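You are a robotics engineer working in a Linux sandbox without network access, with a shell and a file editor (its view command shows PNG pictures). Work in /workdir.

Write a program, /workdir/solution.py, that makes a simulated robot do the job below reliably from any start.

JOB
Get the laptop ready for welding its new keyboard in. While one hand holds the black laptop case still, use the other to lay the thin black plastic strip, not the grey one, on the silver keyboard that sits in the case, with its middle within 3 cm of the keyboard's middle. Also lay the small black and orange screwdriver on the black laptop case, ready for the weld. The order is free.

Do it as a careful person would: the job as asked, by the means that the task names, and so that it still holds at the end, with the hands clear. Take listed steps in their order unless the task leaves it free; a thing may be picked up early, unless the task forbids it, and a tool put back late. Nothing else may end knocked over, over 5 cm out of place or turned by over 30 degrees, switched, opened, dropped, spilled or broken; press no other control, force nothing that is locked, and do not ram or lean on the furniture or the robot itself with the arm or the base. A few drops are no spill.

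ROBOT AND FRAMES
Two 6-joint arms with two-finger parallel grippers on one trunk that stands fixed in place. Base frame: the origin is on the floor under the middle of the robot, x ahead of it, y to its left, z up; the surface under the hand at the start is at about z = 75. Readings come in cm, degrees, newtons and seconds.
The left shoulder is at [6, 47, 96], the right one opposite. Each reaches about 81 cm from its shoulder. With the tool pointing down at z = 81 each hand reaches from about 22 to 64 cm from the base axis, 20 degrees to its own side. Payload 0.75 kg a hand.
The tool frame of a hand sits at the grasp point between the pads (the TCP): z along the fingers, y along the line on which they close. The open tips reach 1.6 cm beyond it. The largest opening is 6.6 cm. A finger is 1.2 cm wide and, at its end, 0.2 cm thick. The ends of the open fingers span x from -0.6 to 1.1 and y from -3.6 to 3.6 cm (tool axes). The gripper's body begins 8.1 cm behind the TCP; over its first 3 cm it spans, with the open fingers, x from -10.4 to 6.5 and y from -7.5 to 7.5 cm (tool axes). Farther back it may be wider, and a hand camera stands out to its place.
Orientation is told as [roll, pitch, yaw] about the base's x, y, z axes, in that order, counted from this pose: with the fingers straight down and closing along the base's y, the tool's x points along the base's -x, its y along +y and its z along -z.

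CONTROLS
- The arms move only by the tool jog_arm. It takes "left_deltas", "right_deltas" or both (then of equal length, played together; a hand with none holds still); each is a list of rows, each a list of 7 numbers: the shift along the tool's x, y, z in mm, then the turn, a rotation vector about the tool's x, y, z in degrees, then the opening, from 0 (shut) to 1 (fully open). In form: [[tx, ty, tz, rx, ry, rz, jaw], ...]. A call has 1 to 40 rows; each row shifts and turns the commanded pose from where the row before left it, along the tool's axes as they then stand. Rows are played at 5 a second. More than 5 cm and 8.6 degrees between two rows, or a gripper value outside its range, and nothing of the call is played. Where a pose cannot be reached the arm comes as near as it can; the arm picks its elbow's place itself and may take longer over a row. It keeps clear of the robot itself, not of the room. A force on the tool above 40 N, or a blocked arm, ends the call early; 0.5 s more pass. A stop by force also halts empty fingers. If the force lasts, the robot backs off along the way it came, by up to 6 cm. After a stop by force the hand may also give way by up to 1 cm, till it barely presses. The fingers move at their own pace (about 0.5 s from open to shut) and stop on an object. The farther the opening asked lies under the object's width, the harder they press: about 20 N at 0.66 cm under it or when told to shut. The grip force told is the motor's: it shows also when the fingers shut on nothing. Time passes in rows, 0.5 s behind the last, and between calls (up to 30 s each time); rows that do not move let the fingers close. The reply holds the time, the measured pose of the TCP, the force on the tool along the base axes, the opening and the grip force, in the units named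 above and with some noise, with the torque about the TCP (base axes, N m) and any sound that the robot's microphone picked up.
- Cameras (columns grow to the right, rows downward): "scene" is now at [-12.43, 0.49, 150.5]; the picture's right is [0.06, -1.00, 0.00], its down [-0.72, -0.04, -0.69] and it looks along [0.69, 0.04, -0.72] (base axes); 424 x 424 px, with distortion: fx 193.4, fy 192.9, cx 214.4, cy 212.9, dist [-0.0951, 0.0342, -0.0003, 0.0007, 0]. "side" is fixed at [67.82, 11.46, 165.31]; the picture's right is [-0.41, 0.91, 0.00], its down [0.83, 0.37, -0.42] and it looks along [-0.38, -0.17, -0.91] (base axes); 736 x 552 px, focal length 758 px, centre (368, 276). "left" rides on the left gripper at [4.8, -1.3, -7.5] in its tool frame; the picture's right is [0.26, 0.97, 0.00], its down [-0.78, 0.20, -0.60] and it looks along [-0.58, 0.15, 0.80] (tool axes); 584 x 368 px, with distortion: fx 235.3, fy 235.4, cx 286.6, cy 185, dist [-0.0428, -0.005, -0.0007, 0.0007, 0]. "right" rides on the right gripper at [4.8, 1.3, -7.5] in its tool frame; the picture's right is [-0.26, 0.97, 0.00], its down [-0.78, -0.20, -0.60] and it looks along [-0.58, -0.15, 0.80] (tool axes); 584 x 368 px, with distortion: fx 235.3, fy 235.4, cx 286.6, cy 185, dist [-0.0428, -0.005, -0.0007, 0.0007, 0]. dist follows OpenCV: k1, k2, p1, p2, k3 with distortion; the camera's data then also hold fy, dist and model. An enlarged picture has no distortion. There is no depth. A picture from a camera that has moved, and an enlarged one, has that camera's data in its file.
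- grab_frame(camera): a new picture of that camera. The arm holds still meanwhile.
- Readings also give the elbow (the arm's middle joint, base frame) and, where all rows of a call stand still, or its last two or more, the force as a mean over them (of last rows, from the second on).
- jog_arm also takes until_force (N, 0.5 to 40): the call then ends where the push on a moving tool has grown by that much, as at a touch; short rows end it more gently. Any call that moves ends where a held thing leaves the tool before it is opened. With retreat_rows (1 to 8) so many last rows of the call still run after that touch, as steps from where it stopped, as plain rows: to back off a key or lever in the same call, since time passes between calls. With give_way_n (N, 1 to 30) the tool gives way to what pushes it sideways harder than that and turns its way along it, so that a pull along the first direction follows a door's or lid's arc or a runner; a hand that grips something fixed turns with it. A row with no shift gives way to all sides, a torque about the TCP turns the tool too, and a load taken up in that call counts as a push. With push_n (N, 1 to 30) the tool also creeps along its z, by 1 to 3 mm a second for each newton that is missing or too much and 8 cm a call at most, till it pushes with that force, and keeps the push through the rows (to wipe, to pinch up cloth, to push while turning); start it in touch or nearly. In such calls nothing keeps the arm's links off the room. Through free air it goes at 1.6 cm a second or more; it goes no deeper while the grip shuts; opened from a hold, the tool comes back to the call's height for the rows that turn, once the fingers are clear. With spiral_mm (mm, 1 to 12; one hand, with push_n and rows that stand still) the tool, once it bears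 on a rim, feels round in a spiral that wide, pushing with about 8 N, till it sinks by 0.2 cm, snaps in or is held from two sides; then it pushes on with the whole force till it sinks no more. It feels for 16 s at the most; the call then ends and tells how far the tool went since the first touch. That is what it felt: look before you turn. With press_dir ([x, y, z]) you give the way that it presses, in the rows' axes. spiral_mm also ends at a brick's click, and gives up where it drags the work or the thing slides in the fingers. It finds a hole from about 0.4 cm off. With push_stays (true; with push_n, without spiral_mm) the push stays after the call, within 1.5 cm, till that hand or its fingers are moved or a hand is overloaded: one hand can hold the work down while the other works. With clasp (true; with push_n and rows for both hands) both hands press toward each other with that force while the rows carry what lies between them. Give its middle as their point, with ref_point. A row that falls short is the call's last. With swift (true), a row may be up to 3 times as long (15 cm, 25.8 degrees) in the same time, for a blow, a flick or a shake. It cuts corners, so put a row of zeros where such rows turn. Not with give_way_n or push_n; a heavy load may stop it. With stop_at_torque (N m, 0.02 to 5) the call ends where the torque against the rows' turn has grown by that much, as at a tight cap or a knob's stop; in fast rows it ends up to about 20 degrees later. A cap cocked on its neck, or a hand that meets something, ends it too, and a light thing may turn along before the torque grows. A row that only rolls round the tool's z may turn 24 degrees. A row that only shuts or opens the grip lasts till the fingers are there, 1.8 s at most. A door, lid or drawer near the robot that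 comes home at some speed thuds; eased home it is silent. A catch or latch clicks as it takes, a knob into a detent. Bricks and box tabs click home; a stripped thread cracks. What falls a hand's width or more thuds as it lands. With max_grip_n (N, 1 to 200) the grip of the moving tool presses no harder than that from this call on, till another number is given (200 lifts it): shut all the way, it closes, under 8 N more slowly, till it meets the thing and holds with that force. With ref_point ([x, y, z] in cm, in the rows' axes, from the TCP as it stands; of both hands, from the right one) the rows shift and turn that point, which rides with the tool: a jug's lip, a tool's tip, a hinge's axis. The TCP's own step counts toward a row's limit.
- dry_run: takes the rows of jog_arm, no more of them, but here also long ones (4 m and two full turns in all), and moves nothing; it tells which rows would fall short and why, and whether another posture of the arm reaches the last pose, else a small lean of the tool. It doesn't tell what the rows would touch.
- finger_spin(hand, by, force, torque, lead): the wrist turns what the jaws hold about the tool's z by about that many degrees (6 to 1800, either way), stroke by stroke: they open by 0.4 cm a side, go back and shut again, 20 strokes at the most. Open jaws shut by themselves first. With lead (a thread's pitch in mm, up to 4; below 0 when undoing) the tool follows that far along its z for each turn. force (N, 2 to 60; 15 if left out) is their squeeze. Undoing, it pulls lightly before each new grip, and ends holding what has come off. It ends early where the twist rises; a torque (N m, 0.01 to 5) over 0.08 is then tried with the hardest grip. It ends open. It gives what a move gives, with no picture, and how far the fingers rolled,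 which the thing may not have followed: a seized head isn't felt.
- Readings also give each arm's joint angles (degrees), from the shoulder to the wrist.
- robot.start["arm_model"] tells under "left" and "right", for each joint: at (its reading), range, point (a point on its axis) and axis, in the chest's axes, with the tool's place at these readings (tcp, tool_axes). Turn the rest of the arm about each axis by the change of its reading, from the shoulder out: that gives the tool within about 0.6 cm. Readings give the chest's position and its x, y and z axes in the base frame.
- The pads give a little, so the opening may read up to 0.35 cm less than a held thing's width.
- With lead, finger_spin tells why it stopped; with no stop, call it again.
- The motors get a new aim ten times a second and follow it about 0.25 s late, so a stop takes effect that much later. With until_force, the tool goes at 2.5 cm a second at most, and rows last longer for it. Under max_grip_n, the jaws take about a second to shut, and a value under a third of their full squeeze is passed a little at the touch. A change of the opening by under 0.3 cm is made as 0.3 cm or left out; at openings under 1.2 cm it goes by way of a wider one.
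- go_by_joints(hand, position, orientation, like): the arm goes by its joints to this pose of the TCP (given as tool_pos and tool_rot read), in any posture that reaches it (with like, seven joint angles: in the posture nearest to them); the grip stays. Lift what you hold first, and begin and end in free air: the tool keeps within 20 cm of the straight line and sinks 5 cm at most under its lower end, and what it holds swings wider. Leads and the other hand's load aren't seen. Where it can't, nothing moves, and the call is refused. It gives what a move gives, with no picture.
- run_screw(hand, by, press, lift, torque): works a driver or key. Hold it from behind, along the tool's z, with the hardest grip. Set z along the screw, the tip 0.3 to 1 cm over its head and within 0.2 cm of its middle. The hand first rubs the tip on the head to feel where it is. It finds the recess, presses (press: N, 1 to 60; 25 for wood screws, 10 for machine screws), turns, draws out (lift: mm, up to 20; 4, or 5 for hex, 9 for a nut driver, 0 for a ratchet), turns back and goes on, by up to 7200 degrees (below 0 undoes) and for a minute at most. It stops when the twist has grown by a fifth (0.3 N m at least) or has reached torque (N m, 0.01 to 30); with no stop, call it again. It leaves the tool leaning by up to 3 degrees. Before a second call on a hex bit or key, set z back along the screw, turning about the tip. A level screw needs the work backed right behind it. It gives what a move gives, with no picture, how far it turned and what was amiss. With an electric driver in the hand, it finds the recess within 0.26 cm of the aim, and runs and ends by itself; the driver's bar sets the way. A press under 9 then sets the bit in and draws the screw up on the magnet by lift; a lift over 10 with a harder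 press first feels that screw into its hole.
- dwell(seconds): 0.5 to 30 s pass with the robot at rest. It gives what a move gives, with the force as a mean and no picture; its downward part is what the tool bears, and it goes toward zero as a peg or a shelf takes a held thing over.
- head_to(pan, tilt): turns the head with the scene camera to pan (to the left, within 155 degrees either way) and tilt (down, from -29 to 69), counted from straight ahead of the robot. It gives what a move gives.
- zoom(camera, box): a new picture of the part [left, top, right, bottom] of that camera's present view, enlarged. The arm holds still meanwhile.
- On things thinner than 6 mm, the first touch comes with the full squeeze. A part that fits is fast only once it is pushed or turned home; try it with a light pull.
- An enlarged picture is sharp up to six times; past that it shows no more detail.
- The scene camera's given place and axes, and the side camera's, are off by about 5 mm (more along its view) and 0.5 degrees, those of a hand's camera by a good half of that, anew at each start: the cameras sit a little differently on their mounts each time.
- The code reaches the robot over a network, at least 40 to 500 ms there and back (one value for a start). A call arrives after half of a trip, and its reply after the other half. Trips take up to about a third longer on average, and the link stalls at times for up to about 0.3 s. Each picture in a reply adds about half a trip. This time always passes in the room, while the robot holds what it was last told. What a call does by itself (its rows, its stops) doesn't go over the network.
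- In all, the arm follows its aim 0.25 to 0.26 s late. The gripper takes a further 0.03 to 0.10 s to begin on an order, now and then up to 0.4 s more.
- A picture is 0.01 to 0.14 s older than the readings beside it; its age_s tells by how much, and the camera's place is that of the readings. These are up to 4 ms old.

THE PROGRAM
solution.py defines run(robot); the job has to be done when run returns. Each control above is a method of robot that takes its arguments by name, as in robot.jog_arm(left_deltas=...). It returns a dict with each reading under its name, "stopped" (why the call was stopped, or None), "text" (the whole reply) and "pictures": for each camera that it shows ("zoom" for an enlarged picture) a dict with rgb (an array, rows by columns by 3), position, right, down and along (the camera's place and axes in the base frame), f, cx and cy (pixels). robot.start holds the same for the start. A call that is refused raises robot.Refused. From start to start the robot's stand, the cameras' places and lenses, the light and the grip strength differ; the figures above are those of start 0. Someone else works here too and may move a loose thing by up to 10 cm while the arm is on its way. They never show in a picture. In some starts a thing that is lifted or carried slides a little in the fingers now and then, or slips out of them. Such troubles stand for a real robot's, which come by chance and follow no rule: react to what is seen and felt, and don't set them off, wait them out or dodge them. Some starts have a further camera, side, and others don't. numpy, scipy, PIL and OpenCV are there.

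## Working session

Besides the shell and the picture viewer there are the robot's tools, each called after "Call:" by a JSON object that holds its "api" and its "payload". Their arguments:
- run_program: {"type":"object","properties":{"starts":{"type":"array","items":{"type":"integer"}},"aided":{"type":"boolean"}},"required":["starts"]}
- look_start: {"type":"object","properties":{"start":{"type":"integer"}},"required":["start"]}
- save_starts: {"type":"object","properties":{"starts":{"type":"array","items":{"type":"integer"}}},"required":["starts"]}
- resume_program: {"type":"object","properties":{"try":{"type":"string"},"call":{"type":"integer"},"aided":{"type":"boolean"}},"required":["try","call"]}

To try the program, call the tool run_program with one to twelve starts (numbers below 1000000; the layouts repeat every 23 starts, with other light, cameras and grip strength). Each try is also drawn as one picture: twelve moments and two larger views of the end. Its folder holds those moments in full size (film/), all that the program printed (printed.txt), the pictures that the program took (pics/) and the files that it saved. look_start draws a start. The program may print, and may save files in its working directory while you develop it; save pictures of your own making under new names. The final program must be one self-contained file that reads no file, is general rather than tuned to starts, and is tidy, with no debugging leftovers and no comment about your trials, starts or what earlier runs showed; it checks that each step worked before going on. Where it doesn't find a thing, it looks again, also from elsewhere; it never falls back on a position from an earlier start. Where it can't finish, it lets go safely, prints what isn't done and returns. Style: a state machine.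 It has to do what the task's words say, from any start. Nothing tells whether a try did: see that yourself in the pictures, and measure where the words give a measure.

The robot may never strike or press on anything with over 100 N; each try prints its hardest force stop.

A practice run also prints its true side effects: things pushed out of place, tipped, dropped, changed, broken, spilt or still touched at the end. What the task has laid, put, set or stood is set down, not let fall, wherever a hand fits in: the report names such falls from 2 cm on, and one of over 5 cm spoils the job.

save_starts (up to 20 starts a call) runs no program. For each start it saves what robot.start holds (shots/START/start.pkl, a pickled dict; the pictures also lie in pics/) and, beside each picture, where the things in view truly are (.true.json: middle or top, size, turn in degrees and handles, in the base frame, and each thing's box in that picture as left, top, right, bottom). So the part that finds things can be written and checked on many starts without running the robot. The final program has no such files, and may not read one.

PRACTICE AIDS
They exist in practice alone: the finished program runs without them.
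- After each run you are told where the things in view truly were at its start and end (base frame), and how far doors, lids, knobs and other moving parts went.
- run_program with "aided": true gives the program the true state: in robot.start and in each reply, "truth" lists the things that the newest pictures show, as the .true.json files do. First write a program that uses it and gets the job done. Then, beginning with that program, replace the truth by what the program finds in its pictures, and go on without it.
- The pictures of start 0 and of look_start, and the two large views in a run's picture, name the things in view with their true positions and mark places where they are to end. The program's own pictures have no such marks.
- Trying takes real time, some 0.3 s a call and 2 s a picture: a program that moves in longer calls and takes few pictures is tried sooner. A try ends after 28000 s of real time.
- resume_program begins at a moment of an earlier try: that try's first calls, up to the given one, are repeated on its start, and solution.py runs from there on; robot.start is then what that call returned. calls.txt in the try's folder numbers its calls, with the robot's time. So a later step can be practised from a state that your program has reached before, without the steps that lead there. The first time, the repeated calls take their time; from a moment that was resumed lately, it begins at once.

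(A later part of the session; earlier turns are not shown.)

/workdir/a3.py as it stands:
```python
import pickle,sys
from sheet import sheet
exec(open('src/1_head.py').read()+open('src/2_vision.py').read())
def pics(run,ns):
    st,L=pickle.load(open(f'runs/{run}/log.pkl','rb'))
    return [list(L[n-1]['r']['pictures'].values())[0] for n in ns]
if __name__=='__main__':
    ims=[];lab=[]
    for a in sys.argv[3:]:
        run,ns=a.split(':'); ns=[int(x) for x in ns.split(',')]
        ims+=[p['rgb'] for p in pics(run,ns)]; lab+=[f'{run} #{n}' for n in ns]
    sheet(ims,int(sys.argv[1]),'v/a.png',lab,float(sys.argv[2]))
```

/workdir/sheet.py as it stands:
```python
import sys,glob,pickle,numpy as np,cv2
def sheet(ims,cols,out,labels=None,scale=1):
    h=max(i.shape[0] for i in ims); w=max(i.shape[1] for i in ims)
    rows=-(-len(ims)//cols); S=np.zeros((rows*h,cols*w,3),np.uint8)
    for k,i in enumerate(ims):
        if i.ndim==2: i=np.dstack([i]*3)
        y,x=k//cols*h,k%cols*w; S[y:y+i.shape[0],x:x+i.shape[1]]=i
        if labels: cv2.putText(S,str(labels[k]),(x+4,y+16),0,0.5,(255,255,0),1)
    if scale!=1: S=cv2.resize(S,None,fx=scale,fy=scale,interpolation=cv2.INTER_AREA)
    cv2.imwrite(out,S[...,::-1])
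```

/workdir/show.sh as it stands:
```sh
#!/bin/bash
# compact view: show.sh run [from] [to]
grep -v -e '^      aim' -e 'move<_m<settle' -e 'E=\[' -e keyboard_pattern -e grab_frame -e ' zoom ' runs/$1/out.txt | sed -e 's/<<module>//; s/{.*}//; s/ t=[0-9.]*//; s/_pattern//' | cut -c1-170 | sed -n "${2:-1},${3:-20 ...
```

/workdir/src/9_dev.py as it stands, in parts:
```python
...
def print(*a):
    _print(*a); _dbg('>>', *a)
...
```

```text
truly, at the start (base frame, cm): black plastic strip middle [47.2, 6.8, 75.7], turned -106.0 degrees; laptop top case middle [32.1, 4.0, 75.6], turned -90.0 degrees; new laptop keyboard middle [35.2, 4.3, 75.6], turned -90.0 degrees; small screwdriver middle [56.1, -9.5, 76.7], turned 84.0 degrees; keyboard flat lead middle [31.7, -10.4, 77.8], turned to -0.1 degrees (shut -25.0, open 150.0); keyboard flat lead end middle [37.0, -8.6, 78.3], turned to -0.0 degrees (shut -25.0, open 150.0); pliers middle [29.9, -22.2, 75.8], turned -178.0 degrees; green soldering iron middle [31.1, 30.0, 76.3], turned -72.0 degrees; steel bracket middle [43.5, 29.2, 75.1], turned -90.0 degrees; first parts box lid middle [53.0, 21.1, 75.9], turned to -0.0 degrees (shut 0.0, open 186.0); second parts box lid middle [53.0, 16.6, 75.9], turned to -0.0 degrees (shut 0.0, open 186.0); steel pry tool middle [45.4, 0.6, 75.4], turned -92.0 degrees; tweezers arm middle [52.0, -4.6, 76.1], turned to -0.0 degrees (shut 0.0, open 3.0); silicone repair mat middle [40.7, 3.3, 75.4], turned -90.0 degrees; steel tweezers middle [52.0, -5.1, 75.6], turned -94.0 degrees; old laptop keyboard middle [46.0, -33.1, 75.3], turned 2.0 degrees
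truly, at the end (base frame, cm): black plastic strip middle [35.3, 4.5, 75.9], turned -90.0 degrees; laptop top case middle [32.1, 4.1, 75.6], turned -90.0 degrees; new laptop keyboard middle [35.2, 4.4, 75.6], turned -90.0 degrees; small screwdriver middle [24.8, 8.7, 76.5], turned 91.0 degrees; green soldering iron middle [31.1, 30.0, 76.3], turned -72.0 degrees; pliers middle [29.9, -22.2, 75.8], turned -178.0 degrees; thermometer switch middle [36.2, -50.3, 78.1], turned to -12.0 degrees (shut -12.0, open 12.0); steel bracket middle [43.5, 29.2, 75.1], turned -90.0 degrees; old laptop keyboard middle [46.0, -33.1, 75.3], turned 2.0 degrees; tip thermometer middle [41.0, -48.0, 76.6], turned -90.0 degrees; keyboard flat lead middle [31.8, -10.3, 77.6], turned to -2.9 degrees (shut -25.0, open 150.0); small wooden brush middle [51.0, -33.0, 75.9], turned -165.0 degrees; big flat screwdriver middle [26.7, -61.4, 76.2], turned -90.0 degrees; keyboard flat lead end middle [37.1, -8.5, 77.9], turned to -0.7 degrees (shut -25.0, open 150.0); first parts box lid middle [53.1, 21.1, 75.9], turned to -0.0 degrees (shut 0.0, open 186.0); sponge middle [55.0, -46.0, 76.6]
truly, parts that move: keyboard flat lead turns from -25 (shut) to 150 (open) degrees: -0.1 at the start, -2.9 to -0.1 on the way, -2.9 at the end; keyboard flat lead end turns from -25 (shut) to 150 (open) degrees: -0 at the start, -0.7 to -0 on the way, -0.7 at the end; first parts box lid turns from 0 (shut) to 186 (open) degrees: -0 at the start, -0 to -0 on the way, -0 at the end; second parts box lid turns from 0 (shut) to 186 (open) degrees: -0 at the start, -0 to -0 on the way, -0 at the end; tweezers arm turns from 0 (shut) to 3 (open) degrees: -0 at the start, -0 to -0 on the way, -0 at the end; thermometer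 switch turns from -12 (shut) to 12 (open) degrees: -12 at the start, -12 to -12 on the way, -12 at the end; third parts box lid turns from 0 (shut) to 186 (open) degrees: 185.8 at the start, 185.8 to 185.8 on the way, 185.8 at the end
The left hand goes for the black strip.
The right hand goes for the screwdriver.
Done: the strip lies on the keyboard and the screwdriver on the case.

start 104: the program ran to its end; ended at 135 s after 56 calls; force stops 0; side effects: none; picture: runs/022_start104/film.png
truly, at the start (base frame, cm): black plastic strip middle [47.2, 11.9, 75.7], turned -106.0 degrees; laptop top case middle [32.1, 9.0, 75.6], turned -90.0 degrees; new laptop keyboard middle [35.2, 9.3, 75.6], turned -90.0 degrees; small screwdriver middle [56.1, -4.5, 76.7], turned 84.0 degrees; keyboard flat lead middle [31.7, -5.3, 77.8], turned to -0.1 degrees (shut -25.0, open 150.0); keyboard flat lead end middle [37.0, -3.5, 78.3], turned to -0.0 degrees (shut -25.0, open 150.0); pliers middle [29.9, -17.2, 75.8], turned -178.0 degrees; steel bracket middle [43.5, 34.2, 75.1], turned -90.0 degrees; green soldering iron middle [31.1, 35.0, 76.3], turned -72.0 degrees; first parts box lid middle [53.0, 26.1, 75.9], turned to -0.0 degrees (shut 0.0, open 186.0); second parts box lid middle [53.0, 21.6, 75.9], turned to -0.0 degrees (shut 0.0, open 186.0); steel pry tool middle [45.4, 5.6, 75.4], turned -92.0 degrees; silicone repair mat middle [40.7, 8.3, 75.4], turned -90.0 degrees; soldering iron stand middle [58.0, 36.1, 79.7], turned -117.0 degrees; tweezers arm middle [52.0, 0.4, 76.1], turned to -0.0 degrees (shut 0.0, open 3.0); grey plastic strip middle [53.2, 10.9, 75.6], turned -97.0 degrees
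truly, at the end (base frame, cm): black plastic strip middle [35.2, 9.1, 75.9], turned -89.0 degrees; laptop top case middle [32.1, 9.1, 75.6], turned -90.0 degrees; new laptop keyboard middle [35.2, 9.4, 75.6], turned -90.0 degrees; small screwdriver middle [24.7, 14.0, 76.4], turned 94.0 degrees; green soldering iron middle [31.1, 35.0, 76.3], turned -72.0 degrees; tip thermometer middle [41.0, -43.0, 76.6], turned -90.0 degrees; pliers middle [29.9, -17.2, 75.8], turned -178.0 degrees; steel bracket middle [43.5, 34.2, 75.1], turned -90.0 degrees; old laptop keyboard middle [46.0, -28.1, 75.3], turned 2.0 degrees; big flat screwdriver middle [26.7, -56.4, 76.2], turned -90.0 degrees; small wooden brush middle [51.0, -28.0, 75.9], turned -165.0 degrees; first parts box lid middle [53.1, 26.2, 75.9], turned to -0.0 degrees (shut 0.0, open 186.0); keyboard flat lead middle [31.9, -5.2, 77.6], turned to -3.4 degrees (shut -25.0, open 150.0); sponge middle [55.0, -41.0, 76.6]; second parts box lid middle [53.1, 21.7, 75.9], turned to -0.0 degrees (shut 0.0, open 186.0); silicone repair mat middle [40.8, 8.3, 75.4], turned -90.0 degrees
truly, parts that move: keyboard flat lead turns from -25 (shut) to 150 (open) degrees: -0.1 at the start, -3.4 to -0.1 on the way, -3.4 at the end; keyboard flat lead end turns from -25 (shut) to 150 (open) degrees: -0 at the start, -0.8 to -0 on the way, -0.8 at the end; first parts box lid turns from 0 (shut) to 186 (open) degrees: -0 at the start, -0 to -0 on the way, -0 at the end; second parts box lid turns from 0 (shut) to 186 (open) degrees: -0 at the start, -0 to -0 on the way, -0 at the end; tweezers arm turns from 0 (shut) to 3 (open) degrees: -0 at the start, -0 to -0 on the way, -0 at the end; thermometer switch turns from -12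 (shut) to 12 (open) degrees: -12 at the start, -12 to -12 on the way, -12 at the end; third parts box lid turns from 0 (shut) to 186 (open) degrees: 185.8 at the start, 185.8 to 185.8 on the way, 185.8 at the end
The left hand goes for the black strip.
The right hand goes for the screwdriver.
Done: the strip lies on the keyboard and the screwdriver on the case.

start 105: the program ran to its end; ended at 223 s after 97 calls; force stops 1, the hardest at 40 N; side effects: none; picture: runs/022_start105/film.png
truly, at the start (base frame, cm): black plastic strip middle [47.2, 6.8, 75.7], turned -106.0 degrees; laptop top case middle [32.1, 4.0, 75.6], turned -90.0 degrees; new laptop keyboard middle [35.2, 4.3, 75.6], turned -90.0 degrees; small screwdriver middle [56.1, -9.5, 76.7], turned 84.0 degrees; keyboard flat lead end middle [37.0, -8.6, 78.3], turned to -0.0 degrees (shut -25.0, open 150.0); keyboard flat lead middle [31.7, -10.4, 77.8], turned to -0.1 degrees (shut -25.0, open 150.0); pliers middle [29.9, -22.2, 75.8], turned -178.0 degrees; old laptop keyboard middle [46.0, -33.1, 75.3], turned 2.0 degrees; tweezers arm middle [52.0, -4.6, 76.1], turned to -0.0 degrees (shut 0.0, open 3.0); steel tweezers middle [52.0, -5.1, 75.6], turned -94.0 degrees; steel pry tool middle [45.4, 0.6, 75.4], turned -92.0 degrees; small wooden brush middle [51.0, -33.0, 75.9], turned -165.0 degrees; green soldering iron middle [31.1, 30.0, 76.3], turned -72.0 degrees; silicone repair mat middle [40.7, 3.3, 75.4], turned -90.0 degrees; steel bracket middle [43.5, 29.2, 75.1], turned -90.0 degrees; grey plastic strip middle [53.2, 5.8, 75.6], turned -97.0 degrees
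truly, at the end (base frame, cm): black plastic strip middle [34.8, 4.1, 75.9], turned -89.0 degrees; laptop top case middle [32.2, 4.2, 75.6], turned -90.0 degrees; new laptop keyboard middle [35.3, 4.5, 75.6], turned -90.0 degrees; small screwdriver middle [24.8, 9.3, 76.4], turned 91.0 degrees; green soldering iron middle [31.1, 30.0, 76.3], turned -72.0 degrees; pliers middle [29.9, -22.2, 75.8], turned -178.0 degrees; steel bracket middle [43.5, 29.2, 75.1], turned -90.0 degrees; old laptop keyboard middle [46.0, -33.1, 75.3], turned 2.0 degrees; tip thermometer middle [41.0, -48.0, 76.6], turned -90.0 degrees; keyboard flat lead middle [32.0, -10.2, 77.5], turned to -5.9 degrees (shut -25.0, open 150.0); small wooden brush middle [51.0, -33.0, 75.9], turned -165.0 degrees; big flat screwdriver middle [26.7, -61.4, 76.2], turned -90.0 degrees; keyboard flat lead end middle [37.3, -8.4, 77.4], turned to -1.5 degrees (shut -25.0, open 150.0); first parts box lid middle [53.1, 21.2, 75.9], turned to -0.0 degrees (shut 0.0, open 186.0); sponge middle [55.0, -46.0, 76.6]; second parts box lid middle [53.1, 16.7, 75.9], turned to -0.0 degrees (shut 0.0, open 186.0)
truly, parts that move: keyboard flat lead end turns from -25 (shut) to 150 (open) degrees: -0 at the start, -1.5 to -0 on the way, -1.5 at the end; keyboard flat lead turns from -25 (shut) to 150 (open) degrees: -0.1 at the start, -5.9 to -0.1 on the way, -5.9 at the end; tweezers arm turns from 0 (shut) to 3 (open) degrees: -0 at the start, -0 to -0 on the way, -0 at the end; first parts box lid turns from 0 (shut) to 186 (open) degrees: -0 at the start, -0 to -0 on the way, -0 at the end; thermometer switch turns from -12 (shut) to 12 (open) degrees: -12 at the start, -12 to -12 on the way, -12 at the end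; second parts box lid turns from 0 (shut) to 186 (open) degrees: -0 at the start, -0 to -0 on the way, -0 at the end; third parts box lid turns from 0 (shut) to 186 (open) degrees: 185.8 at the start, 185.8 to 185.8 on the way, 185.8 at the end
The left hand goes for the black strip.
The fingers missed the black strip and try another point.
TAKE: jog_arm was stopped: stopped in row 2 (left hand): the force on the tool passed its limit at 40 N (the readings are from after the stop); the commanded pose is now the measured one
The left hand goes for the black strip.
The fingers missed the black strip and try another point.
The right hand goes for the screwdriver.
Done: the strip lies on the keyboard and the screwdriver on the case.

start 106: the program ran to its end; ended at 127 s after 58 calls; force stops 0; side effects: none; picture: runs/022_start106/film.png
truly, at the start (base frame, cm): black plastic strip middle [47.2, 6.8, 75.7], turned -106.0 degrees; laptop top case middle [32.1, 4.0, 75.6], turned -90.0 degrees; new laptop keyboard middle [35.2, 4.3, 75.6], turned -90.0 degrees; small screwdriver middle [56.1, -9.5, 76.7], turned 84.0 degrees; keyboard flat lead end middle [37.0, -8.6, 78.3], turned to -0.0 degrees (shut -25.0, open 150.0); keyboard flat lead middle [31.7, -10.4, 77.8], turned to -0.1 degrees (shut -25.0, open 150.0); silicone repair mat middle [40.7, 3.3, 75.4], turned -90.0 degrees; pliers middle [29.9, -22.2, 75.8], turned -178.0 degrees; green soldering iron middle [31.1, 30.0, 76.3], turned -72.0 degrees; steel pry tool middle [45.4, 0.6, 75.4], turned -92.0 degrees; second parts box lid middle [53.0, 16.6, 75.9], turned to -0.0 degrees (shut 0.0, open 186.0); steel bracket middle [43.5, 29.2, 75.1], turned -90.0 degrees; grey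 plastic strip middle [53.2, 5.8, 75.6], turned -97.0 degrees; first parts box lid middle [53.0, 21.1, 75.9], turned to -0.0 degrees (shut 0.0, open 186.0); tweezers arm middle [52.0, -4.6, 76.1], turned to -0.0 degrees (shut 0.0, open 3.0); steel tweezers middle [52.0, -5.1, 75.6], turned -94.0 degrees
truly, at the end (base frame, cm): black plastic strip middle [35.1, 5.0, 75.9], turned -90.0 degrees; laptop top case middle [32.1, 4.1, 75.6], turned -90.0 degrees; new laptop keyboard middle [35.2, 4.4, 75.6], turned -90.0 degrees; small screwdriver middle [24.6, 8.9, 76.5], turned 92.0 degrees; green soldering iron middle [31.1, 30.0, 76.3], turned -72.0 degrees; pliers middle [29.9, -22.2, 75.8], turned -178.0 degrees; thermometer switch middle [36.2, -50.3, 78.1], turned to -12.0 degrees (shut -12.0, open 12.0); steel bracket middle [43.5, 29.2, 75.1], turned -90.0 degrees; old laptop keyboard middle [46.0, -33.1, 75.3], turned 2.0 degrees; tip thermometer middle [41.0, -48.0, 76.6], turned -90.0 degrees; keyboard flat lead middle [31.8, -10.3, 77.6], turned to -3.3 degrees (shut -25.0, open 150.0); small wooden brush middle [51.0, -33.0, 75.9], turned -165.0 degrees; big flat screwdriver middle [26.7, -61.4, 76.2], turned -90.0 degrees; keyboard flat lead end middle [37.1, -8.5, 77.8], turned to -0.8 degrees (shut -25.0, open 150.0); first parts box lid middle [53.1, 21.1, 75.9], turned to -0.0 degrees (shut 0.0, open 186.0); sponge middle [55.0, -46.0, 76.6]
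truly, parts that move: keyboard flat lead end turns from -25 (shut) to 150 (open) degrees: -0 at the start, -0.8 to -0 on the way, -0.8 at the end; keyboard flat lead turns from -25 (shut) to 150 (open) degrees: -0.1 at the start, -3.3 to -0.1 on the way, -3.3 at the end; second parts box lid turns from 0 (shut) to 186 (open) degrees: -0 at the start, -0 to -0 on the way, -0 at the end; first parts box lid turns from 0 (shut) to 186 (open) degrees: -0 at the start, -0 to -0 on the way, -0 at the end; tweezers arm turns from 0 (shut) to 3 (open) degrees: -0 at the start, -0 to -0 on the way, -0 at the end; thermometer switch turns from -12 (shut) to 12 (open) degrees: -12 at the start, -12 to -12 on the way, -12 at the end; third parts box lid turns from 0 (shut) to 186 (open) degrees: 185.6 at the start, 185.6 to 185.8 on the way, 185.8 at the end
The left hand goes for the black strip.
The right hand goes for the screwdriver.
Done: the strip lies on the keyboard and the screwdriver on the case.

start 107: the program ran to its end; ended at 130 s after 55 calls; force stops 0; side effects: none; picture: runs/022_start107/film.png
truly, at the start (base frame, cm): black plastic strip middle [47.2, 6.9, 75.7], turned -106.0 degrees; laptop top case middle [32.1, 4.0, 75.6], turned -90.0 degrees; new laptop keyboard middle [35.2, 4.3, 75.6], turned -90.0 degrees; small screwdriver middle [56.1, -9.5, 76.7], turned 84.0 degrees; keyboard flat lead end middle [37.0, -8.5, 78.3], turned to -0.0 degrees (shut -25.0, open 150.0); keyboard flat lead middle [31.7, -10.3, 77.8], turned to -0.1 degrees (shut -25.0, open 150.0); pliers middle [29.9, -22.2, 75.8], turned -178.0 degrees; tweezers arm middle [52.0, -4.6, 76.1], turned to -0.0 degrees (shut 0.0, open 3.0); steel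 pry tool middle [45.4, 0.6, 75.4], turned -92.0 degrees; steel tweezers middle [52.0, -5.1, 75.6], turned -94.0 degrees; silicone repair mat middle [40.7, 3.3, 75.4], turned -90.0 degrees; old laptop keyboard middle [46.0, -33.1, 75.3], turned 2.0 degrees; grey plastic strip middle [53.2, 5.9, 75.6], turned -97.0 degrees; small wooden brush middle [51.0, -33.0, 75.9], turned -165.0 degrees; green soldering iron middle [31.1, 30.0, 76.3], turned -72.0 degrees; magnifying glass middle [65.0, -7.0, 75.9], turned -85.0 degrees
truly, at the end (base frame, cm): black plastic strip middle [35.7, 3.8, 75.9], turned -89.0 degrees; laptop top case middle [32.1, 4.2, 75.6], turned -90.0 degrees; new laptop keyboard middle [35.2, 4.5, 75.6], turned -90.0 degrees; small screwdriver middle [24.9, 9.4, 76.4], turned 91.0 degrees; green soldering iron middle [31.1, 30.0, 76.3], turned -72.0 degrees; pliers middle [29.9, -22.2, 75.8], turned -178.0 degrees; thermometer switch middle [36.2, -50.3, 78.1], turned to -12.0 degrees (shut -12.0, open 12.0); steel bracket middle [43.5, 29.2, 75.1], turned -90.0 degrees; old laptop keyboard middle [46.0, -33.1, 75.3], turned 2.0 degrees; tip thermometer middle [41.0, -48.0, 76.6], turned -90.0 degrees; keyboard flat lead middle [31.9, -10.2, 77.6], turned to -3.2 degrees (shut -25.0, open 150.0); small wooden brush middle [51.0, -33.0, 75.9], turned -165.0 degrees; keyboard flat lead end middle [37.1, -8.4, 77.8], turned to -0.8 degrees (shut -25.0, open 150.0); big flat screwdriver middle [26.7, -61.4, 76.2], turned -90.0 degrees; first parts box lid middle [53.1, 21.1, 75.9], turned to -0.0 degrees (shut 0.0, open 186.0); sponge middle [55.0, -46.0, 76.6]
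truly, parts that move: keyboard flat lead end turns from -25 (shut) to 150 (open) degrees: -0 at the start, -0.8 to -0 on the way, -0.8 at the end; keyboard flat lead turns from -25 (shut) to 150 (open) degrees: -0.1 at the start, -3.2 to -0.1 on the way, -3.2 at the end; tweezers arm turns from 0 (shut) to 3 (open) degrees: -0 at the start, -0 to -0 on the way, -0 at the end; thermometer switch turns from -12 (shut) to 12 (open) degrees: -12 at the start, -12 to -12 on the way, -12 at the end; first parts box lid turns from 0 (shut) to 186 (open) degrees: -0 at the start, -0 to -0 on the way, -0 at the end; second parts box lid turns from 0 (shut) to 186 (open) degrees: -0 at the start, -0 to -0 on the way, -0 at the end; third parts box lid turns from 0 (shut) to 186 (open) degrees: 185.6 at the start, 185.6 to 185.8 on the way, 185.8 at the end
The left hand goes for the black strip.
The right hand goes for the screwdriver.
Done: the strip lies on the keyboard and the screwdriver on the case.

start 108: the program ran to its end; ended at 135 s after 53 calls; force stops 0; side effects: none; picture: runs/022_start108/film.png
truly, at the start (base frame, cm): black plastic strip middle [47.2, 6.8, 75.7], turned -106.0 degrees; laptop top case middle [32.1, 4.0, 75.6], turned -90.0 degrees; new laptop keyboard middle [35.2, 4.3, 75.6], turned -90.0 degrees; small screwdriver middle [56.1, -9.5, 76.7], turned 84.0 degrees; keyboard flat lead middle [31.7, -10.4, 77.8], turned to -0.1 degrees (shut -25.0, open 150.0); keyboard flat lead end middle [37.0, -8.6, 78.3], turned to -0.0 degrees (shut -25.0, open 150.0); pliers middle [29.9, -22.2, 75.8], turned -178.0 degrees; green soldering iron middle [31.1, 30.0, 76.3], turned -72.0 degrees; silicone repair mat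 middle [40.7, 3.3, 75.4], turned -90.0 degrees; steel pry tool middle [45.4, 0.6, 75.4], turned -92.0 degrees; steel bracket middle [43.5, 29.2, 75.1], turned -90.0 degrees; second parts box lid middle [53.0, 16.6, 75.9], turned to -0.0 degrees (shut 0.0, open 186.0); first parts box lid middle [53.0, 21.1, 75.9], turned to -0.0 degrees (shut 0.0, open 186.0); grey plastic strip middle [53.2, 5.8, 75.6], turned -97.0 degrees; tweezers arm middle [52.0, -4.6, 76.1], turned to -0.0 degrees (shut 0.0, open 3.0); old laptop keyboard middle [46.0, -33.1, 75.3], turned 2.0 degrees
truly, at the end (base frame, cm): black plastic strip middle [34.9, 4.1, 75.9], turned -89.0 degrees; laptop top case middle [32.1, 4.1, 75.6], turned -90.0 degrees; new laptop keyboard middle [35.2, 4.4, 75.6], turned -90.0 degrees; small screwdriver middle [24.7, 8.0, 76.5], turned 90.0 degrees; green soldering iron middle [31.1, 30.0, 76.3], turned -72.0 degrees; pliers middle [29.9, -22.2, 75.8], turned -178.0 degrees; steel bracket middle [43.5, 29.2, 75.1], turned -90.0 degrees; old laptop keyboard middle [46.0, -33.1, 75.3], turned 2.0 degrees; tip thermometer middle [41.0, -48.0, 76.6], turned -90.0 degrees; keyboard flat lead middle [31.9, -10.3, 77.6], turned to -3.2 degrees (shut -25.0, open 150.0); small wooden brush middle [51.0, -33.0, 75.9], turned -165.0 degrees; keyboard flat lead end middle [37.1, -8.5, 77.8], turned to -0.8 degrees (shut -25.0, open 150.0); big flat screwdriver middle [26.7, -61.4, 76.2], turned -90.0 degrees; first parts box lid middle [53.1, 21.1, 75.9], turned to -0.0 degrees (shut 0.0, open 186.0); sponge middle [55.0, -46.0, 76.6]; second parts box lid middle [53.1, 16.6, 75.9], turned to -0.0 degrees (shut 0.0, open 186.0)
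truly, parts that move: keyboard flat lead turns from -25 (shut) to 150 (open) degrees: -0.1 at the start, -3.2 to -0.1 on the way, -3.2 at the end; keyboard flat lead end turns from -25 (shut) to 150 (open) degrees: -0 at the start, -0.8 to -0 on the way, -0.8 at the end; second parts box lid turns from 0 (shut) to 186 (open) degrees: -0 at the start, -0 to -0 on the way, -0 at the end; first parts box lid turns from 0 (shut) to 186 (open) degrees: -0 at the start, -0 to -0 on the way, -0 at the end; tweezers arm turns from 0 (shut) to 3 (open) degrees: -0 at the start, -0 to -0 on the way, -0 at the end; thermometer switch turns from -12 (shut) to 12 (open) degrees: -12 at the start, -12 to -12 on the way, -12 at the end; third parts box lid turns from 0 (shut) to 186 (open) degrees: 185.8 at the start, 185.8 to 185.8 on the way, 185.8 at the end
The left hand goes for the black strip.
The right hand goes for the screwdriver.
Done: the strip lies on the keyboard and the screwdriver on the case.

start 109: the program ran to its end; ended at 181 s after 83 calls; force stops 0; side effects: none; picture: runs/022_start109/film.png
truly, at the start (base frame, cm): black plastic strip middle [47.2, 6.9, 75.7], turned -106.0 degrees; laptop top case middle [32.1, 4.0, 75.6], turned -90.0 degrees; new laptop keyboard middle [35.2, 4.3, 75.6], turned -90.0 degrees; small screwdriver middle [56.1, -9.5, 76.7], turned 84.0 degrees; keyboard flat lead middle [31.7, -10.3, 77.8], turned to -0.1 degrees (shut -25.0, open 150.0); silicone repair mat middle [40.7, 3.3, 75.4], turned -90.0 degrees; keyboard flat lead end middle [37.0, -8.5, 78.3], turned to -0.0 degrees (shut -25.0, open 150.0); green soldering iron middle [31.1, 30.0, 76.3], turned -72.0 degrees; steel pry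 tool middle [45.4, 0.6, 75.4], turned -92.0 degrees; pliers middle [29.9, -22.2, 75.8], turned -178.0 degrees; second parts box lid middle [53.0, 16.6, 75.9], turned to -0.0 degrees (shut 0.0, open 186.0); grey plastic strip middle [53.2, 5.9, 75.6], turned -97.0 degrees; steel bracket middle [43.5, 29.2, 75.1], turned -90.0 degrees; first parts box lid middle [53.0, 21.1, 75.9], turned to -0.0 degrees (shut 0.0, open 186.0); tweezers arm middle [52.0, -4.6, 76.1], turned to -0.0 degrees (shut 0.0, open 3.0); steel tweezers middle [52.0, -5.1, 75.6], turned -94.0 degrees
truly, at the end (base frame, cm): black plastic strip middle [35.0, 5.5, 75.9], turned -90.0 degrees; laptop top case middle [32.1, 4.2, 75.6], turned -90.0 degrees; new laptop keyboard middle [35.2, 4.5, 75.6], turned -90.0 degrees; small screwdriver middle [24.7, 8.8, 76.5], turned 90.0 degrees; green soldering iron middle [31.1, 30.0, 76.3], turned -72.0 degrees; pliers middle [29.9, -22.2, 75.8], turned -178.0 degrees; thermometer switch middle [36.2, -50.3, 78.1], turned to -12.0 degrees (shut -12.0, open 12.0); steel bracket middle [43.5, 29.2, 75.1], turned -90.0 degrees; old laptop keyboard middle [46.0, -33.1, 75.3], turned 2.0 degrees; tip thermometer middle [41.0, -48.0, 76.6], turned -90.0 degrees; keyboard flat lead middle [31.9, -10.2, 77.6], turned to -4.6 degrees (shut -25.0, open 150.0); small wooden brush middle [51.0, -33.0, 75.9], turned -165.0 degrees; keyboard flat lead end middle [37.2, -8.4, 77.6], turned to -1.2 degrees (shut -25.0, open 150.0); big flat screwdriver middle [26.7, -61.4, 76.2], turned -90.0 degrees; first parts box lid middle [53.1, 21.2, 75.9], turned to -0.0 degrees (shut 0.0, open 186.0); sponge middle [55.0, -46.0, 76.6]
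truly, parts that move: keyboard flat lead turns from -25 (shut) to 150 (open) degrees: -0.1 at the start, -4.6 to -0.1 on the way, -4.6 at the end; keyboard flat lead end turns from -25 (shut) to 150 (open) degrees: -0 at the start, -1.2 to -0 on the way, -1.2 at the end; second parts box lid turns from 0 (shut) to 186 (open) degrees: -0 at the start, -0 to -0 on the way, -0 at the end; first parts box lid turns from 0 (shut) to 186 (open) degrees: -0 at the start, -0 to -0 on the way, -0 at the end; tweezers arm turns from 0 (shut) to 3 (open) degrees: -0 at the start, -0 to -0 on the way, -0 at the end; thermometer switch turns from -12 (shut) to 12 (open) degrees: -12 at the start, -12 to -12 on the way, -12 at the end; third parts box lid turns from 0 (shut) to 186 (open) degrees: 185.8 at the start, 185.8 to 185.8 on the way, 185.8 at the end
The left hand goes for the black strip.
CARRY: jog_arm was stopped: stopped in row 7 (left hand): the held thing left the tool; the commanded pose is now the measured one
The left hand goes for the black strip.
The right hand goes for the screwdriver.
Done: the strip lies on the keyboard and the screwdriver on the case.

start 110: the program ran to its end; ended at 163 s after 78 calls; force stops 0; side effects: none; picture: runs/022_start110/film.png
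truly, at the start (base frame, cm): black plastic strip middle [47.2, 6.8, 75.7], turned -106.0 degrees; laptop top case middle [32.1, 4.0, 75.6], turned -90.0 degrees; new laptop keyboard middle [35.2, 4.3, 75.6], turned -90.0 degrees; small screwdriver middle [56.1, -9.5, 76.7], turned 84.0 degrees; keyboard flat lead end middle [37.0, -8.6, 78.3], turned to -0.0 degrees (shut -25.0, open 150.0); keyboard flat lead middle [31.7, -10.4, 77.8], turned to -0.1 degrees (shut -25.0, open 150.0); pliers middle [29.9, -22.2, 75.8], turned -178.0 degrees; green soldering iron middle [31.1, 30.0, 76.3], turned -72.0 degrees; steel bracket middle [43.5, 29.2, 75.1], turned -90.0 degrees; tweezers arm middle [52.0, -4.6, 76.1], turned to -0.0 degrees (shut 0.0, open 3.0); old laptop keyboard middle [46.0, -33.1, 75.3], turned 2.0 degrees; steel tweezers middle [52.0, -5.1, 75.6], turned -94.0 degrees; second parts box lid middle [53.0, 16.6, 75.9], turned to -0.0 degrees (shut 0.0, open 186.0); first parts box lid middle [53.0, 21.1, 75.9], turned to -0.0 degrees (shut 0.0, open 186.0); steel pry tool middle [45.4, 0.6, 75.4], turned -92.0 degrees; small wooden brush middle [51.0, -33.0, 75.9], turned -165.0 degrees
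truly, at the end (base frame, cm): black plastic strip middle [34.8, 3.8, 75.9], turned -89.0 degrees; laptop top case middle [32.1, 4.1, 75.6], turned -90.0 degrees; new laptop keyboard middle [35.2, 4.4, 75.6], turned -90.0 degrees; small screwdriver middle [24.9, 8.3, 76.5], turned 91.0 degrees; green soldering iron middle [31.1, 30.0, 76.3], turned -72.0 degrees; pliers middle [29.9, -22.2, 75.8], turned -178.0 degrees; thermometer switch middle [36.2, -50.3, 78.1], turned to -12.0 degrees (shut -12.0, open 12.0); steel bracket middle [43.5, 29.2, 75.1], turned -90.0 degrees; old laptop keyboard middle [46.0, -33.1, 75.3], turned 2.0 degrees; tip thermometer middle [41.0, -48.0, 76.6], turned -90.0 degrees; small wooden brush middle [51.0, -33.0, 75.9], turned -165.0 degrees; keyboard flat lead middle [31.9, -10.3, 77.6], turned to -3.7 degrees (shut -25.0, open 150.0); big flat screwdriver middle [26.7, -61.4, 76.2], turned -90.0 degrees; keyboard flat lead end middle [37.1, -8.5, 77.8], turned to -0.9 degrees (shut -25.0, open 150.0); first parts box lid middle [53.1, 21.1, 75.9], turned to -0.0 degrees (shut 0.0, open 186.0); sponge middle [55.0, -46.0, 76.6]
truly, parts that move: keyboard flat lead end turns from -25 (shut) to 150 (open) degrees: -0 at the start, -0.9 to -0 on the way, -0.9 at the end; keyboard flat lead turns from -25 (shut) to 150 (open) degrees: -0.1 at the start, -3.7 to -0.1 on the way, -3.7 at the end; tweezers arm turns from 0 (shut) to 3 (open) degrees: -0 at the start, -0 to -0 on the way, -0 at the end; second parts box lid turns from 0 (shut) to 186 (open) degrees: -0 at the start, -0 to -0 on the way, -0 at the end; first parts box lid turns from 0 (shut) to 186 (open) degrees: -0 at the start, -0 to -0 on the way, -0 at the end; thermometer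 switch turns from -12 (shut) to 12 (open) degrees: -12 at the start, -12 to -12 on the way, -12 at the end; third parts box lid turns from 0 (shut) to 186 (open) degrees: 185.8 at the start, 185.8 to 185.8 on the way, 185.8 at the end
The left hand goes for the black strip.
The right hand goes for the screwdriver.
CARRY: jog_arm was stopped: stopped in row 1 (right hand): the held thing left the tool; the commanded pose is now the measured one
The right hand goes for the screwdriver.
Done: the strip lies on the keyboard and the screwdriver on the case.

start 111: the program ran to its end; ended at 134 s after 56 calls; force stops 0; side effects: none; picture: runs/022_start111/film.png
truly, at the start (base frame, cm): black plastic strip middle [47.2, 6.8, 75.7], turned -106.0 degrees; laptop top case middle [32.1, 4.0, 75.6], turned -90.0 degrees; new laptop keyboard middle [35.2, 4.3, 75.6], turned -90.0 degrees; small screwdriver middle [56.1, -9.5, 76.7], turned 84.0 degrees; keyboard flat lead end middle [37.0, -8.6, 78.3], turned to -0.0 degrees (shut -25.0, open 150.0); keyboard flat lead middle [31.7, -10.4, 77.8], turned to -0.1 degrees (shut -25.0, open 150.0); pliers middle [29.9, -22.2, 75.8], turned -178.0 degrees; tweezers arm middle [52.0, -4.6, 76.1], turned to -0.0 degrees (shut 0.0, open 3.0); steel pry tool middle [45.4, 0.6, 75.4], turned -92.0 degrees; steel tweezers middle [52.0, -5.1, 75.6], turned -94.0 degrees; green soldering iron middle [31.1, 30.0, 76.3], turned -72.0 degrees; silicone repair mat middle [40.7, 3.3, 75.4], turned -90.0 degrees; steel bracket middle [43.5, 29.2, 75.1], turned -90.0 degrees; first parts box lid middle [53.0, 21.1, 75.9], turned to -0.0 degrees (shut 0.0, open 186.0); second parts box lid middle [53.0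, 16.6, 75.9], turned to -0.0 degrees (shut 0.0, open 186.0); old laptop keyboard middle [46.0, -33.1, 75.3], turned 2.0 degrees
truly, at the end (base frame, cm): black plastic strip middle [34.7, 5.4, 75.9], turned -90.0 degrees; laptop top case middle [32.1, 4.1, 75.6], turned -90.0 degrees; new laptop keyboard middle [35.2, 4.4, 75.6], turned -90.0 degrees; small screwdriver middle [24.8, 8.7, 76.5], turned 91.0 degrees; green soldering iron middle [31.1, 30.0, 76.3], turned -72.0 degrees; pliers middle [29.9, -22.2, 75.8], turned -178.0 degrees; steel bracket middle [43.5, 29.2, 75.1], turned -90.0 degrees; old laptop keyboard middle [46.0, -33.1, 75.3], turned 2.0 degrees; tip thermometer middle [41.0, -48.0, 76.6], turned -90.0 degrees; keyboard flat lead middle [31.9, -10.3, 77.6], turned to -3.3 degrees (shut -25.0, open 150.0); small wooden brush middle [51.0, -33.0, 75.9], turned -165.0 degrees; keyboard flat lead end middle [37.1, -8.5, 77.8], turned to -0.9 degrees (shut -25.0, open 150.0); big flat screwdriver middle [26.7, -61.4, 76.2], turned -90.0 degrees; first parts box lid middle [53.1, 21.1, 75.9], turned to -0.0 degrees (shut 0.0, open 186.0); sponge middle [55.0, -46.0, 76.6]; second parts box lid middle [53.1, 16.6, 75.9], turned to -0.0 degrees (shut 0.0, open 186.0)
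truly, parts that move: keyboard flat lead end turns from -25 (shut) to 150 (open) degrees: -0 at the start, -0.9 to -0 on the way, -0.9 at the end; keyboard flat lead turns from -25 (shut) to 150 (open) degrees: -0.1 at the start, -3.3 to -0.1 on the way, -3.3 at the end; tweezers arm turns from 0 (shut) to 3 (open) degrees: -0 at the start, -0 to -0 on the way, -0 at the end; first parts box lid turns from 0 (shut) to 186 (open) degrees: -0 at the start, -0 to -0 on the way, -0 at the end; second parts box lid turns from 0 (shut) to 186 (open) degrees: -0 at the start, -0 to -0 on the way, -0 at the end; thermometer switch turns from -12 (shut) to 12 (open) degrees: -12 at the start, -12 to -12 on the way, -12 at the end; third parts box lid turns from 0 (shut) to 186 (open) degrees: 185.8 at the start, 185.8 to 185.8 on the way, 185.8 at the end
The left hand goes for the black strip.
The right hand goes for the screwdriver.
Done: the strip lies on the keyboard and the screwdriver on the case.
```

```bash
cd /workdir && python summ.py 022 | grep -v '^==' | tr '\n' ' ' | sed 's/\[Done[^]]*\]/\n/g' | cut -c1-260; ./show.sh 022_start105 12 44
```

```text
h.33 b.74(48.6,8.4,74) P(0,0,20)  L:strip c.36 c.68 c.39 P(0,0,20) o.62 o.58 N o.58 N o.57 W1.7@76.88 h.33 d.91(36.1,5.3,92) P(0,0,15)  R:screw c.39 P(0,0,15) h.27 h.20 W2.32@78.06 h.49 d.91(36.1,5.4,91) 
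 h.42 b.73(54.3,8.0,73) P(0,-6,25)  L:strip c.31 c.72 c.38 P(0,-3,25) o.59 o.50 W1.7@77.05 h.43 d.81(41.9,4.6,89) P(0,9,25)  R:screw c.26 P(0,6,25) h.23 h.19 W2.38@77.57 h.59 d.80(41.9,4.6,88) 
 h.34 b.80(47.0,12.4,72) P(0,0,20)  L:strip c.19 c.70 c.39 P(0,0,20) o.59 o.55 W1.68@77.53 h.33 d.91(34.0,9.2,89) P(0,3,20)  R:screw c.19 P(0,3,20) h.24 h.16 N h.14 W2.39@77.75 h.47 d.90(34.0,9.2,89) 
 h.34 b.69(47.4,5.9,72) P(0,0,20)  L:strip c.31 c.68 c.23 P(0,0,20) o.61 o.54 N o.56 W1.68@77.4 h.36 d.89(35.6,3.5,89) P(0,0,15)  R:screw c.34 P(0,0,10) h.26 h.21 W2.34@78.51 h.51 d.89(35.6,3.5,89) 
 h.36 b.80(46.7,12.0,71) P(0,0,20)  L:strip c.37 c.66 c.37 P(0,0,20) o.51 o.45 W1.68@77.16 h.36 d.91(35.1,9.2,90) P(0,0,25)  R:screw c.32 P(0,0,25) h.20 h.21 N h.21 W2.36@77.93 h.49 d.91(35.1,9.2,91) 
 h.32 b.77(47.1,6.9,72) P(0,0,20)  L:strip c.39 c.68 c.35 P(0,0,20) o.39 o.59 N o.56 o.58 o.55 W2.82@77.03 [The fingers missed the black strip and try another point.] [TAKE: jog_arm was stopped: stopped in row 2 (left hand): the force ] h.32 d.85(47.4,3.8,72) 
 h.39 b.66(48.2,7.9,71) P(0,0,20)  L:strip c.31 c.70 c.24 P(0,0,20) o.61 o.53 N o.54 N o.54 W1.7@77.42 h.38 d.83(36.1,5.9,89) P(0,0,20)  R:screw c.36 P(0,0,15) h.18 h.07 W2.35@78.08 h.50 d.84(36.1,5.9,89) 
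 h.33 b.69(47.4,7.8,73) P(0,0,20)  L:strip c.22 c.69 c.41 P(0,0,20) o.63 o.56 W1.69@76.91 h.31 d.87(35.9,4.5,90) P(0,0,15)  R:screw c.21 P(0,0,10) h.20 h.16 W2.34@77.98 h.51 d.88(36.0,4.5,91) 
 h.39 b.80(47.6,6.9,71) P(0,0,20)  L:strip c.34 c.66 c.38 P(0,0,20) o.55 o.51 W1.67@77.08 h.40 d.93(35.4,3.9,91) P(0,0,15)  R:screw c.39 P(0,0,15) h.23 h.19 W2.32@78.22 h.56 d.93(35.4,3.9,91) 
 h.34 b.77(46.5,6.3,72) P(0,0,20)  L:strip c.19 c.66 c.32 P(0,0,20) o.60 o.55 N o.55 W1.67@77.74 [CARRY: jog_arm was stopped: stopped in row 7 (left hand): the held ] h.32 d.64(41.2,6.5,78) P(0,0,20)  L:strip c.18 c.68 c.40 P(0,0,20) o.43 o.39 W1.67@77.82 h.33
 h.39 b.63(45.6,6.1,74) P(0,0,20)  L:strip c.21 c.67 c.28 P(0,0,20) o.59 o.53 W1.68@77.37 h.38 d.88(33.5,2.7,90) P(0,0,10)  R:screw c.26 P(0,0,10) h.27 h.17 N h.17 W2.32@78.01 [CARRY: jog_arm was stopped: stopped in row 1 (right hand): the held] h.36 d.88(33.5
 h.34 b.65(46.5,7.1,73) P(0,0,20)  L:strip c.39 c.69 c.22 P(0,0,20) o.61 o.55 N o.54 W1.7@77.29 h.32 d.77(34.1,5.4,89) P(0,0,15)  R:screw c.40 P(0,0,15) h.26 h.19 W2.37@78.13 h.49 d.77(34.1,5.4,89) 
 
#9 press_down<hold_case r n=8 p=[25.93, -4.99, 77.12] r=[12.5, -1.8, 3.2] F=[-1.8, -4.4, 13.2] w=0.0  
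   case_shift [0. 0. 0.] 0.68
#11 follow<move<_m l n=16 p=[35.2, 5.22, 86.62] r=[0.6, 27.3, 90.3] F=[-7.8, 9.1, 2.2] w=3.0  
   case_shift [0.1 0.1 0. ] 0.35
   plan left 72 Grip(shift=0, roll=0, pitch=20, goal_lean=0)
#13 follow<move<_m l n=6 p=[47.43, 7.46, 82.06] r=[1.7, 21.7, 74.8] F=[-21.2, 15.2, 1.6] w=3.0  
   strip_outline [47.8   4.58 75.7 ] yaw=69.8 s=0.39
#15 follow<move<_m l n=6 p=[47.89, 5.28, 78.8] r=[1.1, 20.7, 72.8] F=[-22.5, 19.1, 3.1] w=3.0  
   strip_outline [47.59  3.8  75.7 ] yaw=72.0 s=0.59
#17 follow<nudge<align l n=1 p=[48.16, 5.06, 78.79] r=[1.3, 20.8, 74.8] F=[-18.0, 15.4, 4.0] w=3.0  
   strip_outline [47.48  3.39 75.7 ] yaw=71.2 s=0.56
#19 follow<move<_m l n=2 p=[47.65, 4.1, 81.81] r=[1.4, 21.0, 74.4] F=[-3.3, 3.5, -8.6] w=3.0  
   strip_outline [47.66  4.09 75.7 ] yaw=72.0 s=0.58
#21 follow<move<_m l n=4 p=[47.8, 4.44, 79.04] r=[1.1, 21.7, 74.5] F=[1.9, -2.0, 4.8] w=3.0  
   strip_outline [47.75  4.28 75.7 ] yaw=72.0 s=0.55
#23 press_down<take l n=18 p=[47.76, 4.44, 77.02] r=[1.3, 21.9, 74.8] F=[3.4, -3.4, 9.3] w=3.02  
#24 press_down<take l n=18 p=[47.77, 4.44, 77.02] r=[1.3, 22.0, 74.8] F=[1.2, -1.0, 8.4] w=3.02  
#25 set_opening<take l n=3 p=[47.71, 4.46, 77.03] r=[1.4, 21.9, 74.6] F=[-4.2, 3.8, 7.4] w=2.82  
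>> The fingers missed the black strip and try another point.
#26 set_opening<take l n=3 p=[47.54, 4.53, 77.06] r=[1.9, 21.9, 74.7] F=[-6.5, 5.8, 2.2] w=3.69  stopped in row 2 (left hand): the force on the tool passed its limit at 4
>> TAKE: jog_arm was stopped: stopped in row 2 (left hand): the force on the tool passed its limit at 40 N (the readings are from after the stop); the commanded pose is n
#27 follow<move<_m l n=9 p=[47.81, 4.6, 86.06] r=[0.6, 21.9, 74.4] F=[-2.5, 2.6, -9.0] w=2.98  
#28 follow<move<_m l n=1 p=[47.62, 4.45, 85.75] r=[1.5, 22.4, 74.7] F=[-22.2, 19.1, -0.1] w=2.98  
#29 follow<move<_m l n=13 p=[27.88, 32.73, 96.35] r=[-1.5, 1.1, 2.2] F=[11.3, -9.0, 1.0] w=6.58  
#30 follow<move<_m r n=9 p=[26.21, -4.55, 86.15] r=[13.4, -2.7, 3.4] F=[0.2, -0.4, -10.2] w=0.0  
#31 follow<move<_m r n=1 p=[25.81, -4.96, 85.45] r=[13.0, -1.7, 2.8] F=[0.6, 2.6, 6.2] w=0.0  
#32 follow<move<_m r n=9 p=[28.03, -33.03, 96.29] r=[1.5, -1.7, 2.6] F=[10.8, 7.5, 0.5] w=6.54  
   handle [ 55.58 -13.22  77.  ] yaw=88.0 s=0.32
   dark_bar [47.37  3.76 75.7 ] yaw=72.0 s=0.85
   plan left 72 Grip(shift=0, roll=0, pitch=20, goal_lean=0)
>> The left hand goes for the black strip.
#34 follow<move<_m r n=16 p=[35.4, 3.24, 86.4] r=[1.7, 27.3, -86.4] F=[-10.2, -15.7, 2.0] w=3.05  
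   case_shift [ 0.  -0.3  0. ] 0.40
```

```bash
cd /workdir && ./show.sh 022_start105 45 75 | grep -v 'settle' | cut -c1-150; grep 'E=' runs/022_start105/out.txt | head -7 | tr -d '\n'; python - <<'EOF'
from a3 import *
import cv2
ims=[p['rgb'][0:260,130:470] for p in pics('022_start105',[14,16,22])]
n=[int(l.split()[0][1:]) for l in open('runs/022_start105/out.txt') if "grab_frame {'camera': 'left'}" in l]
print(n)
ims+=[p['rgb'][0:260,130:470] for p in pics('022_start105',n[7:10])]
sheet(ims,3,'v/a.png',['14','16','22']+[str(x) for x in n[7:10]],1.3)
EOF
```

```text
#36 follow<move<_m r n=16 p=[25.94, -5.4, 84.97] r=[12.2, -1.7, 2.4] F=[8.5, 16.1, -5.1] w=0.0  
#37 follow<move<_m r n=4 p=[25.89, -5.47, 79.17] r=[12.4, -1.3, 2.5] F=[1.4, 2.3, 6.0] w=0.0  
#38 press_down<hold_case r n=8 p=[25.9, -5.46, 77.09] r=[12.5, -1.4, 2.7] F=[-0.7, -1.7, 13.3] w=0.0  
#39 press_down<hold_case r n=8 p=[25.91, -5.46, 77.08] r=[12.6, -1.4, 2.7] F=[-0.6, -1.4, 12.3] w=0.0  
   case_shift [0. 0. 0.] 0.71
#41 follow<move<_m l n=16 p=[35.18, 4.34, 86.71] r=[2.3, 28.1, 93.5] F=[-10.5, 13.2, 1.3] w=3.14  
   case_shift [0.1 0.4 0. ] 0.31
   plan left 72 Grip(shift=0, roll=0, pitch=20, goal_lean=0)
#43 follow<move<_m l n=6 p=[47.6, 4.85, 81.97] r=[1.8, 21.7, 74.9] F=[-23.1, 17.8, 1.4] w=3.14  
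   strip_outline [47.64  4.08 75.7 ] yaw=71.2 s=0.58
#45 follow<move<_m l n=5 p=[48.09, 4.52, 78.73] r=[0.8, 21.0, 73.7] F=[-22.2, 18.8, 4.5] w=3.14  
   strip_outline [47.75  4.23 75.7 ] yaw=72.0 s=0.56
#47 follow<nudge<align l n=1 p=[47.87, 4.4, 78.79] r=[2.0, 21.3, 75.5] F=[1.7, -1.6, 2.3] w=3.14  
   strip_outline [47.71  4.21 75.7 ] yaw=72.0 s=0.56
#49 press_down<take l n=18 p=[47.87, 4.35, 77.03] r=[2.1, 21.5, 75.8] F=[0.8, 0.9, 8.3] w=3.14  
#50 press_down<take l n=18 p=[47.87, 4.35, 77.03] r=[2.1, 21.5, 75.8] F=[-0.5, 1.9, 8.7] w=3.14  
#51 set_opening<take l n=3 p=[47.79, 4.35, 77.02] r=[2.1, 21.5, 75.5] F=[-5.4, 5.6, 6.2] w=2.92  
>> The fingers missed the black strip and try another point.
#52 set_opening<take l n=3 p=[47.81, 4.31, 77.04] r=[2.1, 21.5, 75.5] F=[-17.2, 15.1, 5.0] w=3.04  
#53 follow<move<_m l n=6 p=[47.65, 4.65, 81.31] r=[2.6, 20.9, 75.7] F=[-4.0, 2.6, -7.4] w=3.01  
#54 follow<move<_m l n=1 p=[47.76, 4.36, 82.38] r=[2.2, 21.4, 75.5] F=[-4.4, 3.9, -7.7] w=3.01  
   plan left 72 Grip(shift=2.4, roll=0, pitch=20, goal_lean=0)
#55 follow<move<_m l n=2 p=[48.59, 7.01, 81.95] r=[1.6, 21.4, 75.1] F=[25.3, -18.8, -4.3] w=3.01  
   strip_outline [47.66  4.14 75.7 ] yaw=72.0 s=0.65
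#57 follow<move<_m l n=4 p=[48.75, 7.03, 79.21] r=[0.5, 21.5, 74.7] F=[5.9, -4.2, 5.3] w=3.01  
   strip_outline [47.66  4.04 75.7 ] yaw=72.0 s=0.46
#59 press_down<take l n=18 p=[48.76, 7.0, 77.59] r=[0.4, 21.6, 74.6] F=[-2.5, 2.4, 7.4] w=2.95  
#60 press_down<take l n=18 p=[48.76, 6.99, 77.59] r=[0.5, 21.7, 74.7] F=[-2.7, 2.8, 8.2] w=2.96  
#61 set_opening<take l n=3 p=[48.74, 7.02, 77.4] r=[0.6, 21.7, 74.7] F=[6.9, -3.2, 7.5] w=1.67  
#62 follow<move<_m l n=3 p=[48.58, 7.11, 79.54] r=[1.1, 21.2, 74.7] F=[-3.0, 2.6, -7.9] w=1.66  
#63 follow<move<_m l n=7 p=[39.43, 6.79, 79.77] r=[0.6, 21.5, 74.6] F=[16.9, -14.3, -6.2] w=1.66  
   E=[-0.4  1.5 -2.6] shift=[0. 0. 0.]   E=[ 1.1 -1.7 -2.4] shift=[0. 0. 0.]   E=[ 0.8 -1.4 -2.5] shift=[-0.32  0.12  0.  ]   E=[ 0.9 -1.5 -2.5] shift=[-0.32  0.12  0.  ]   E=[ 0.9 -1.4 -2.4] shift=[-0.32  0.12  0.  ]   E=[ 0.9 -1.4 -2.3] shift=[-0.32  0.12  0.  ]   E=[ 0.8 -1.6 -2.4] shift=[-0.32  0.12  0.  ][12, 14, 16, 18, 20, 22, 42, 44, 46, 48, 56, 58]
```

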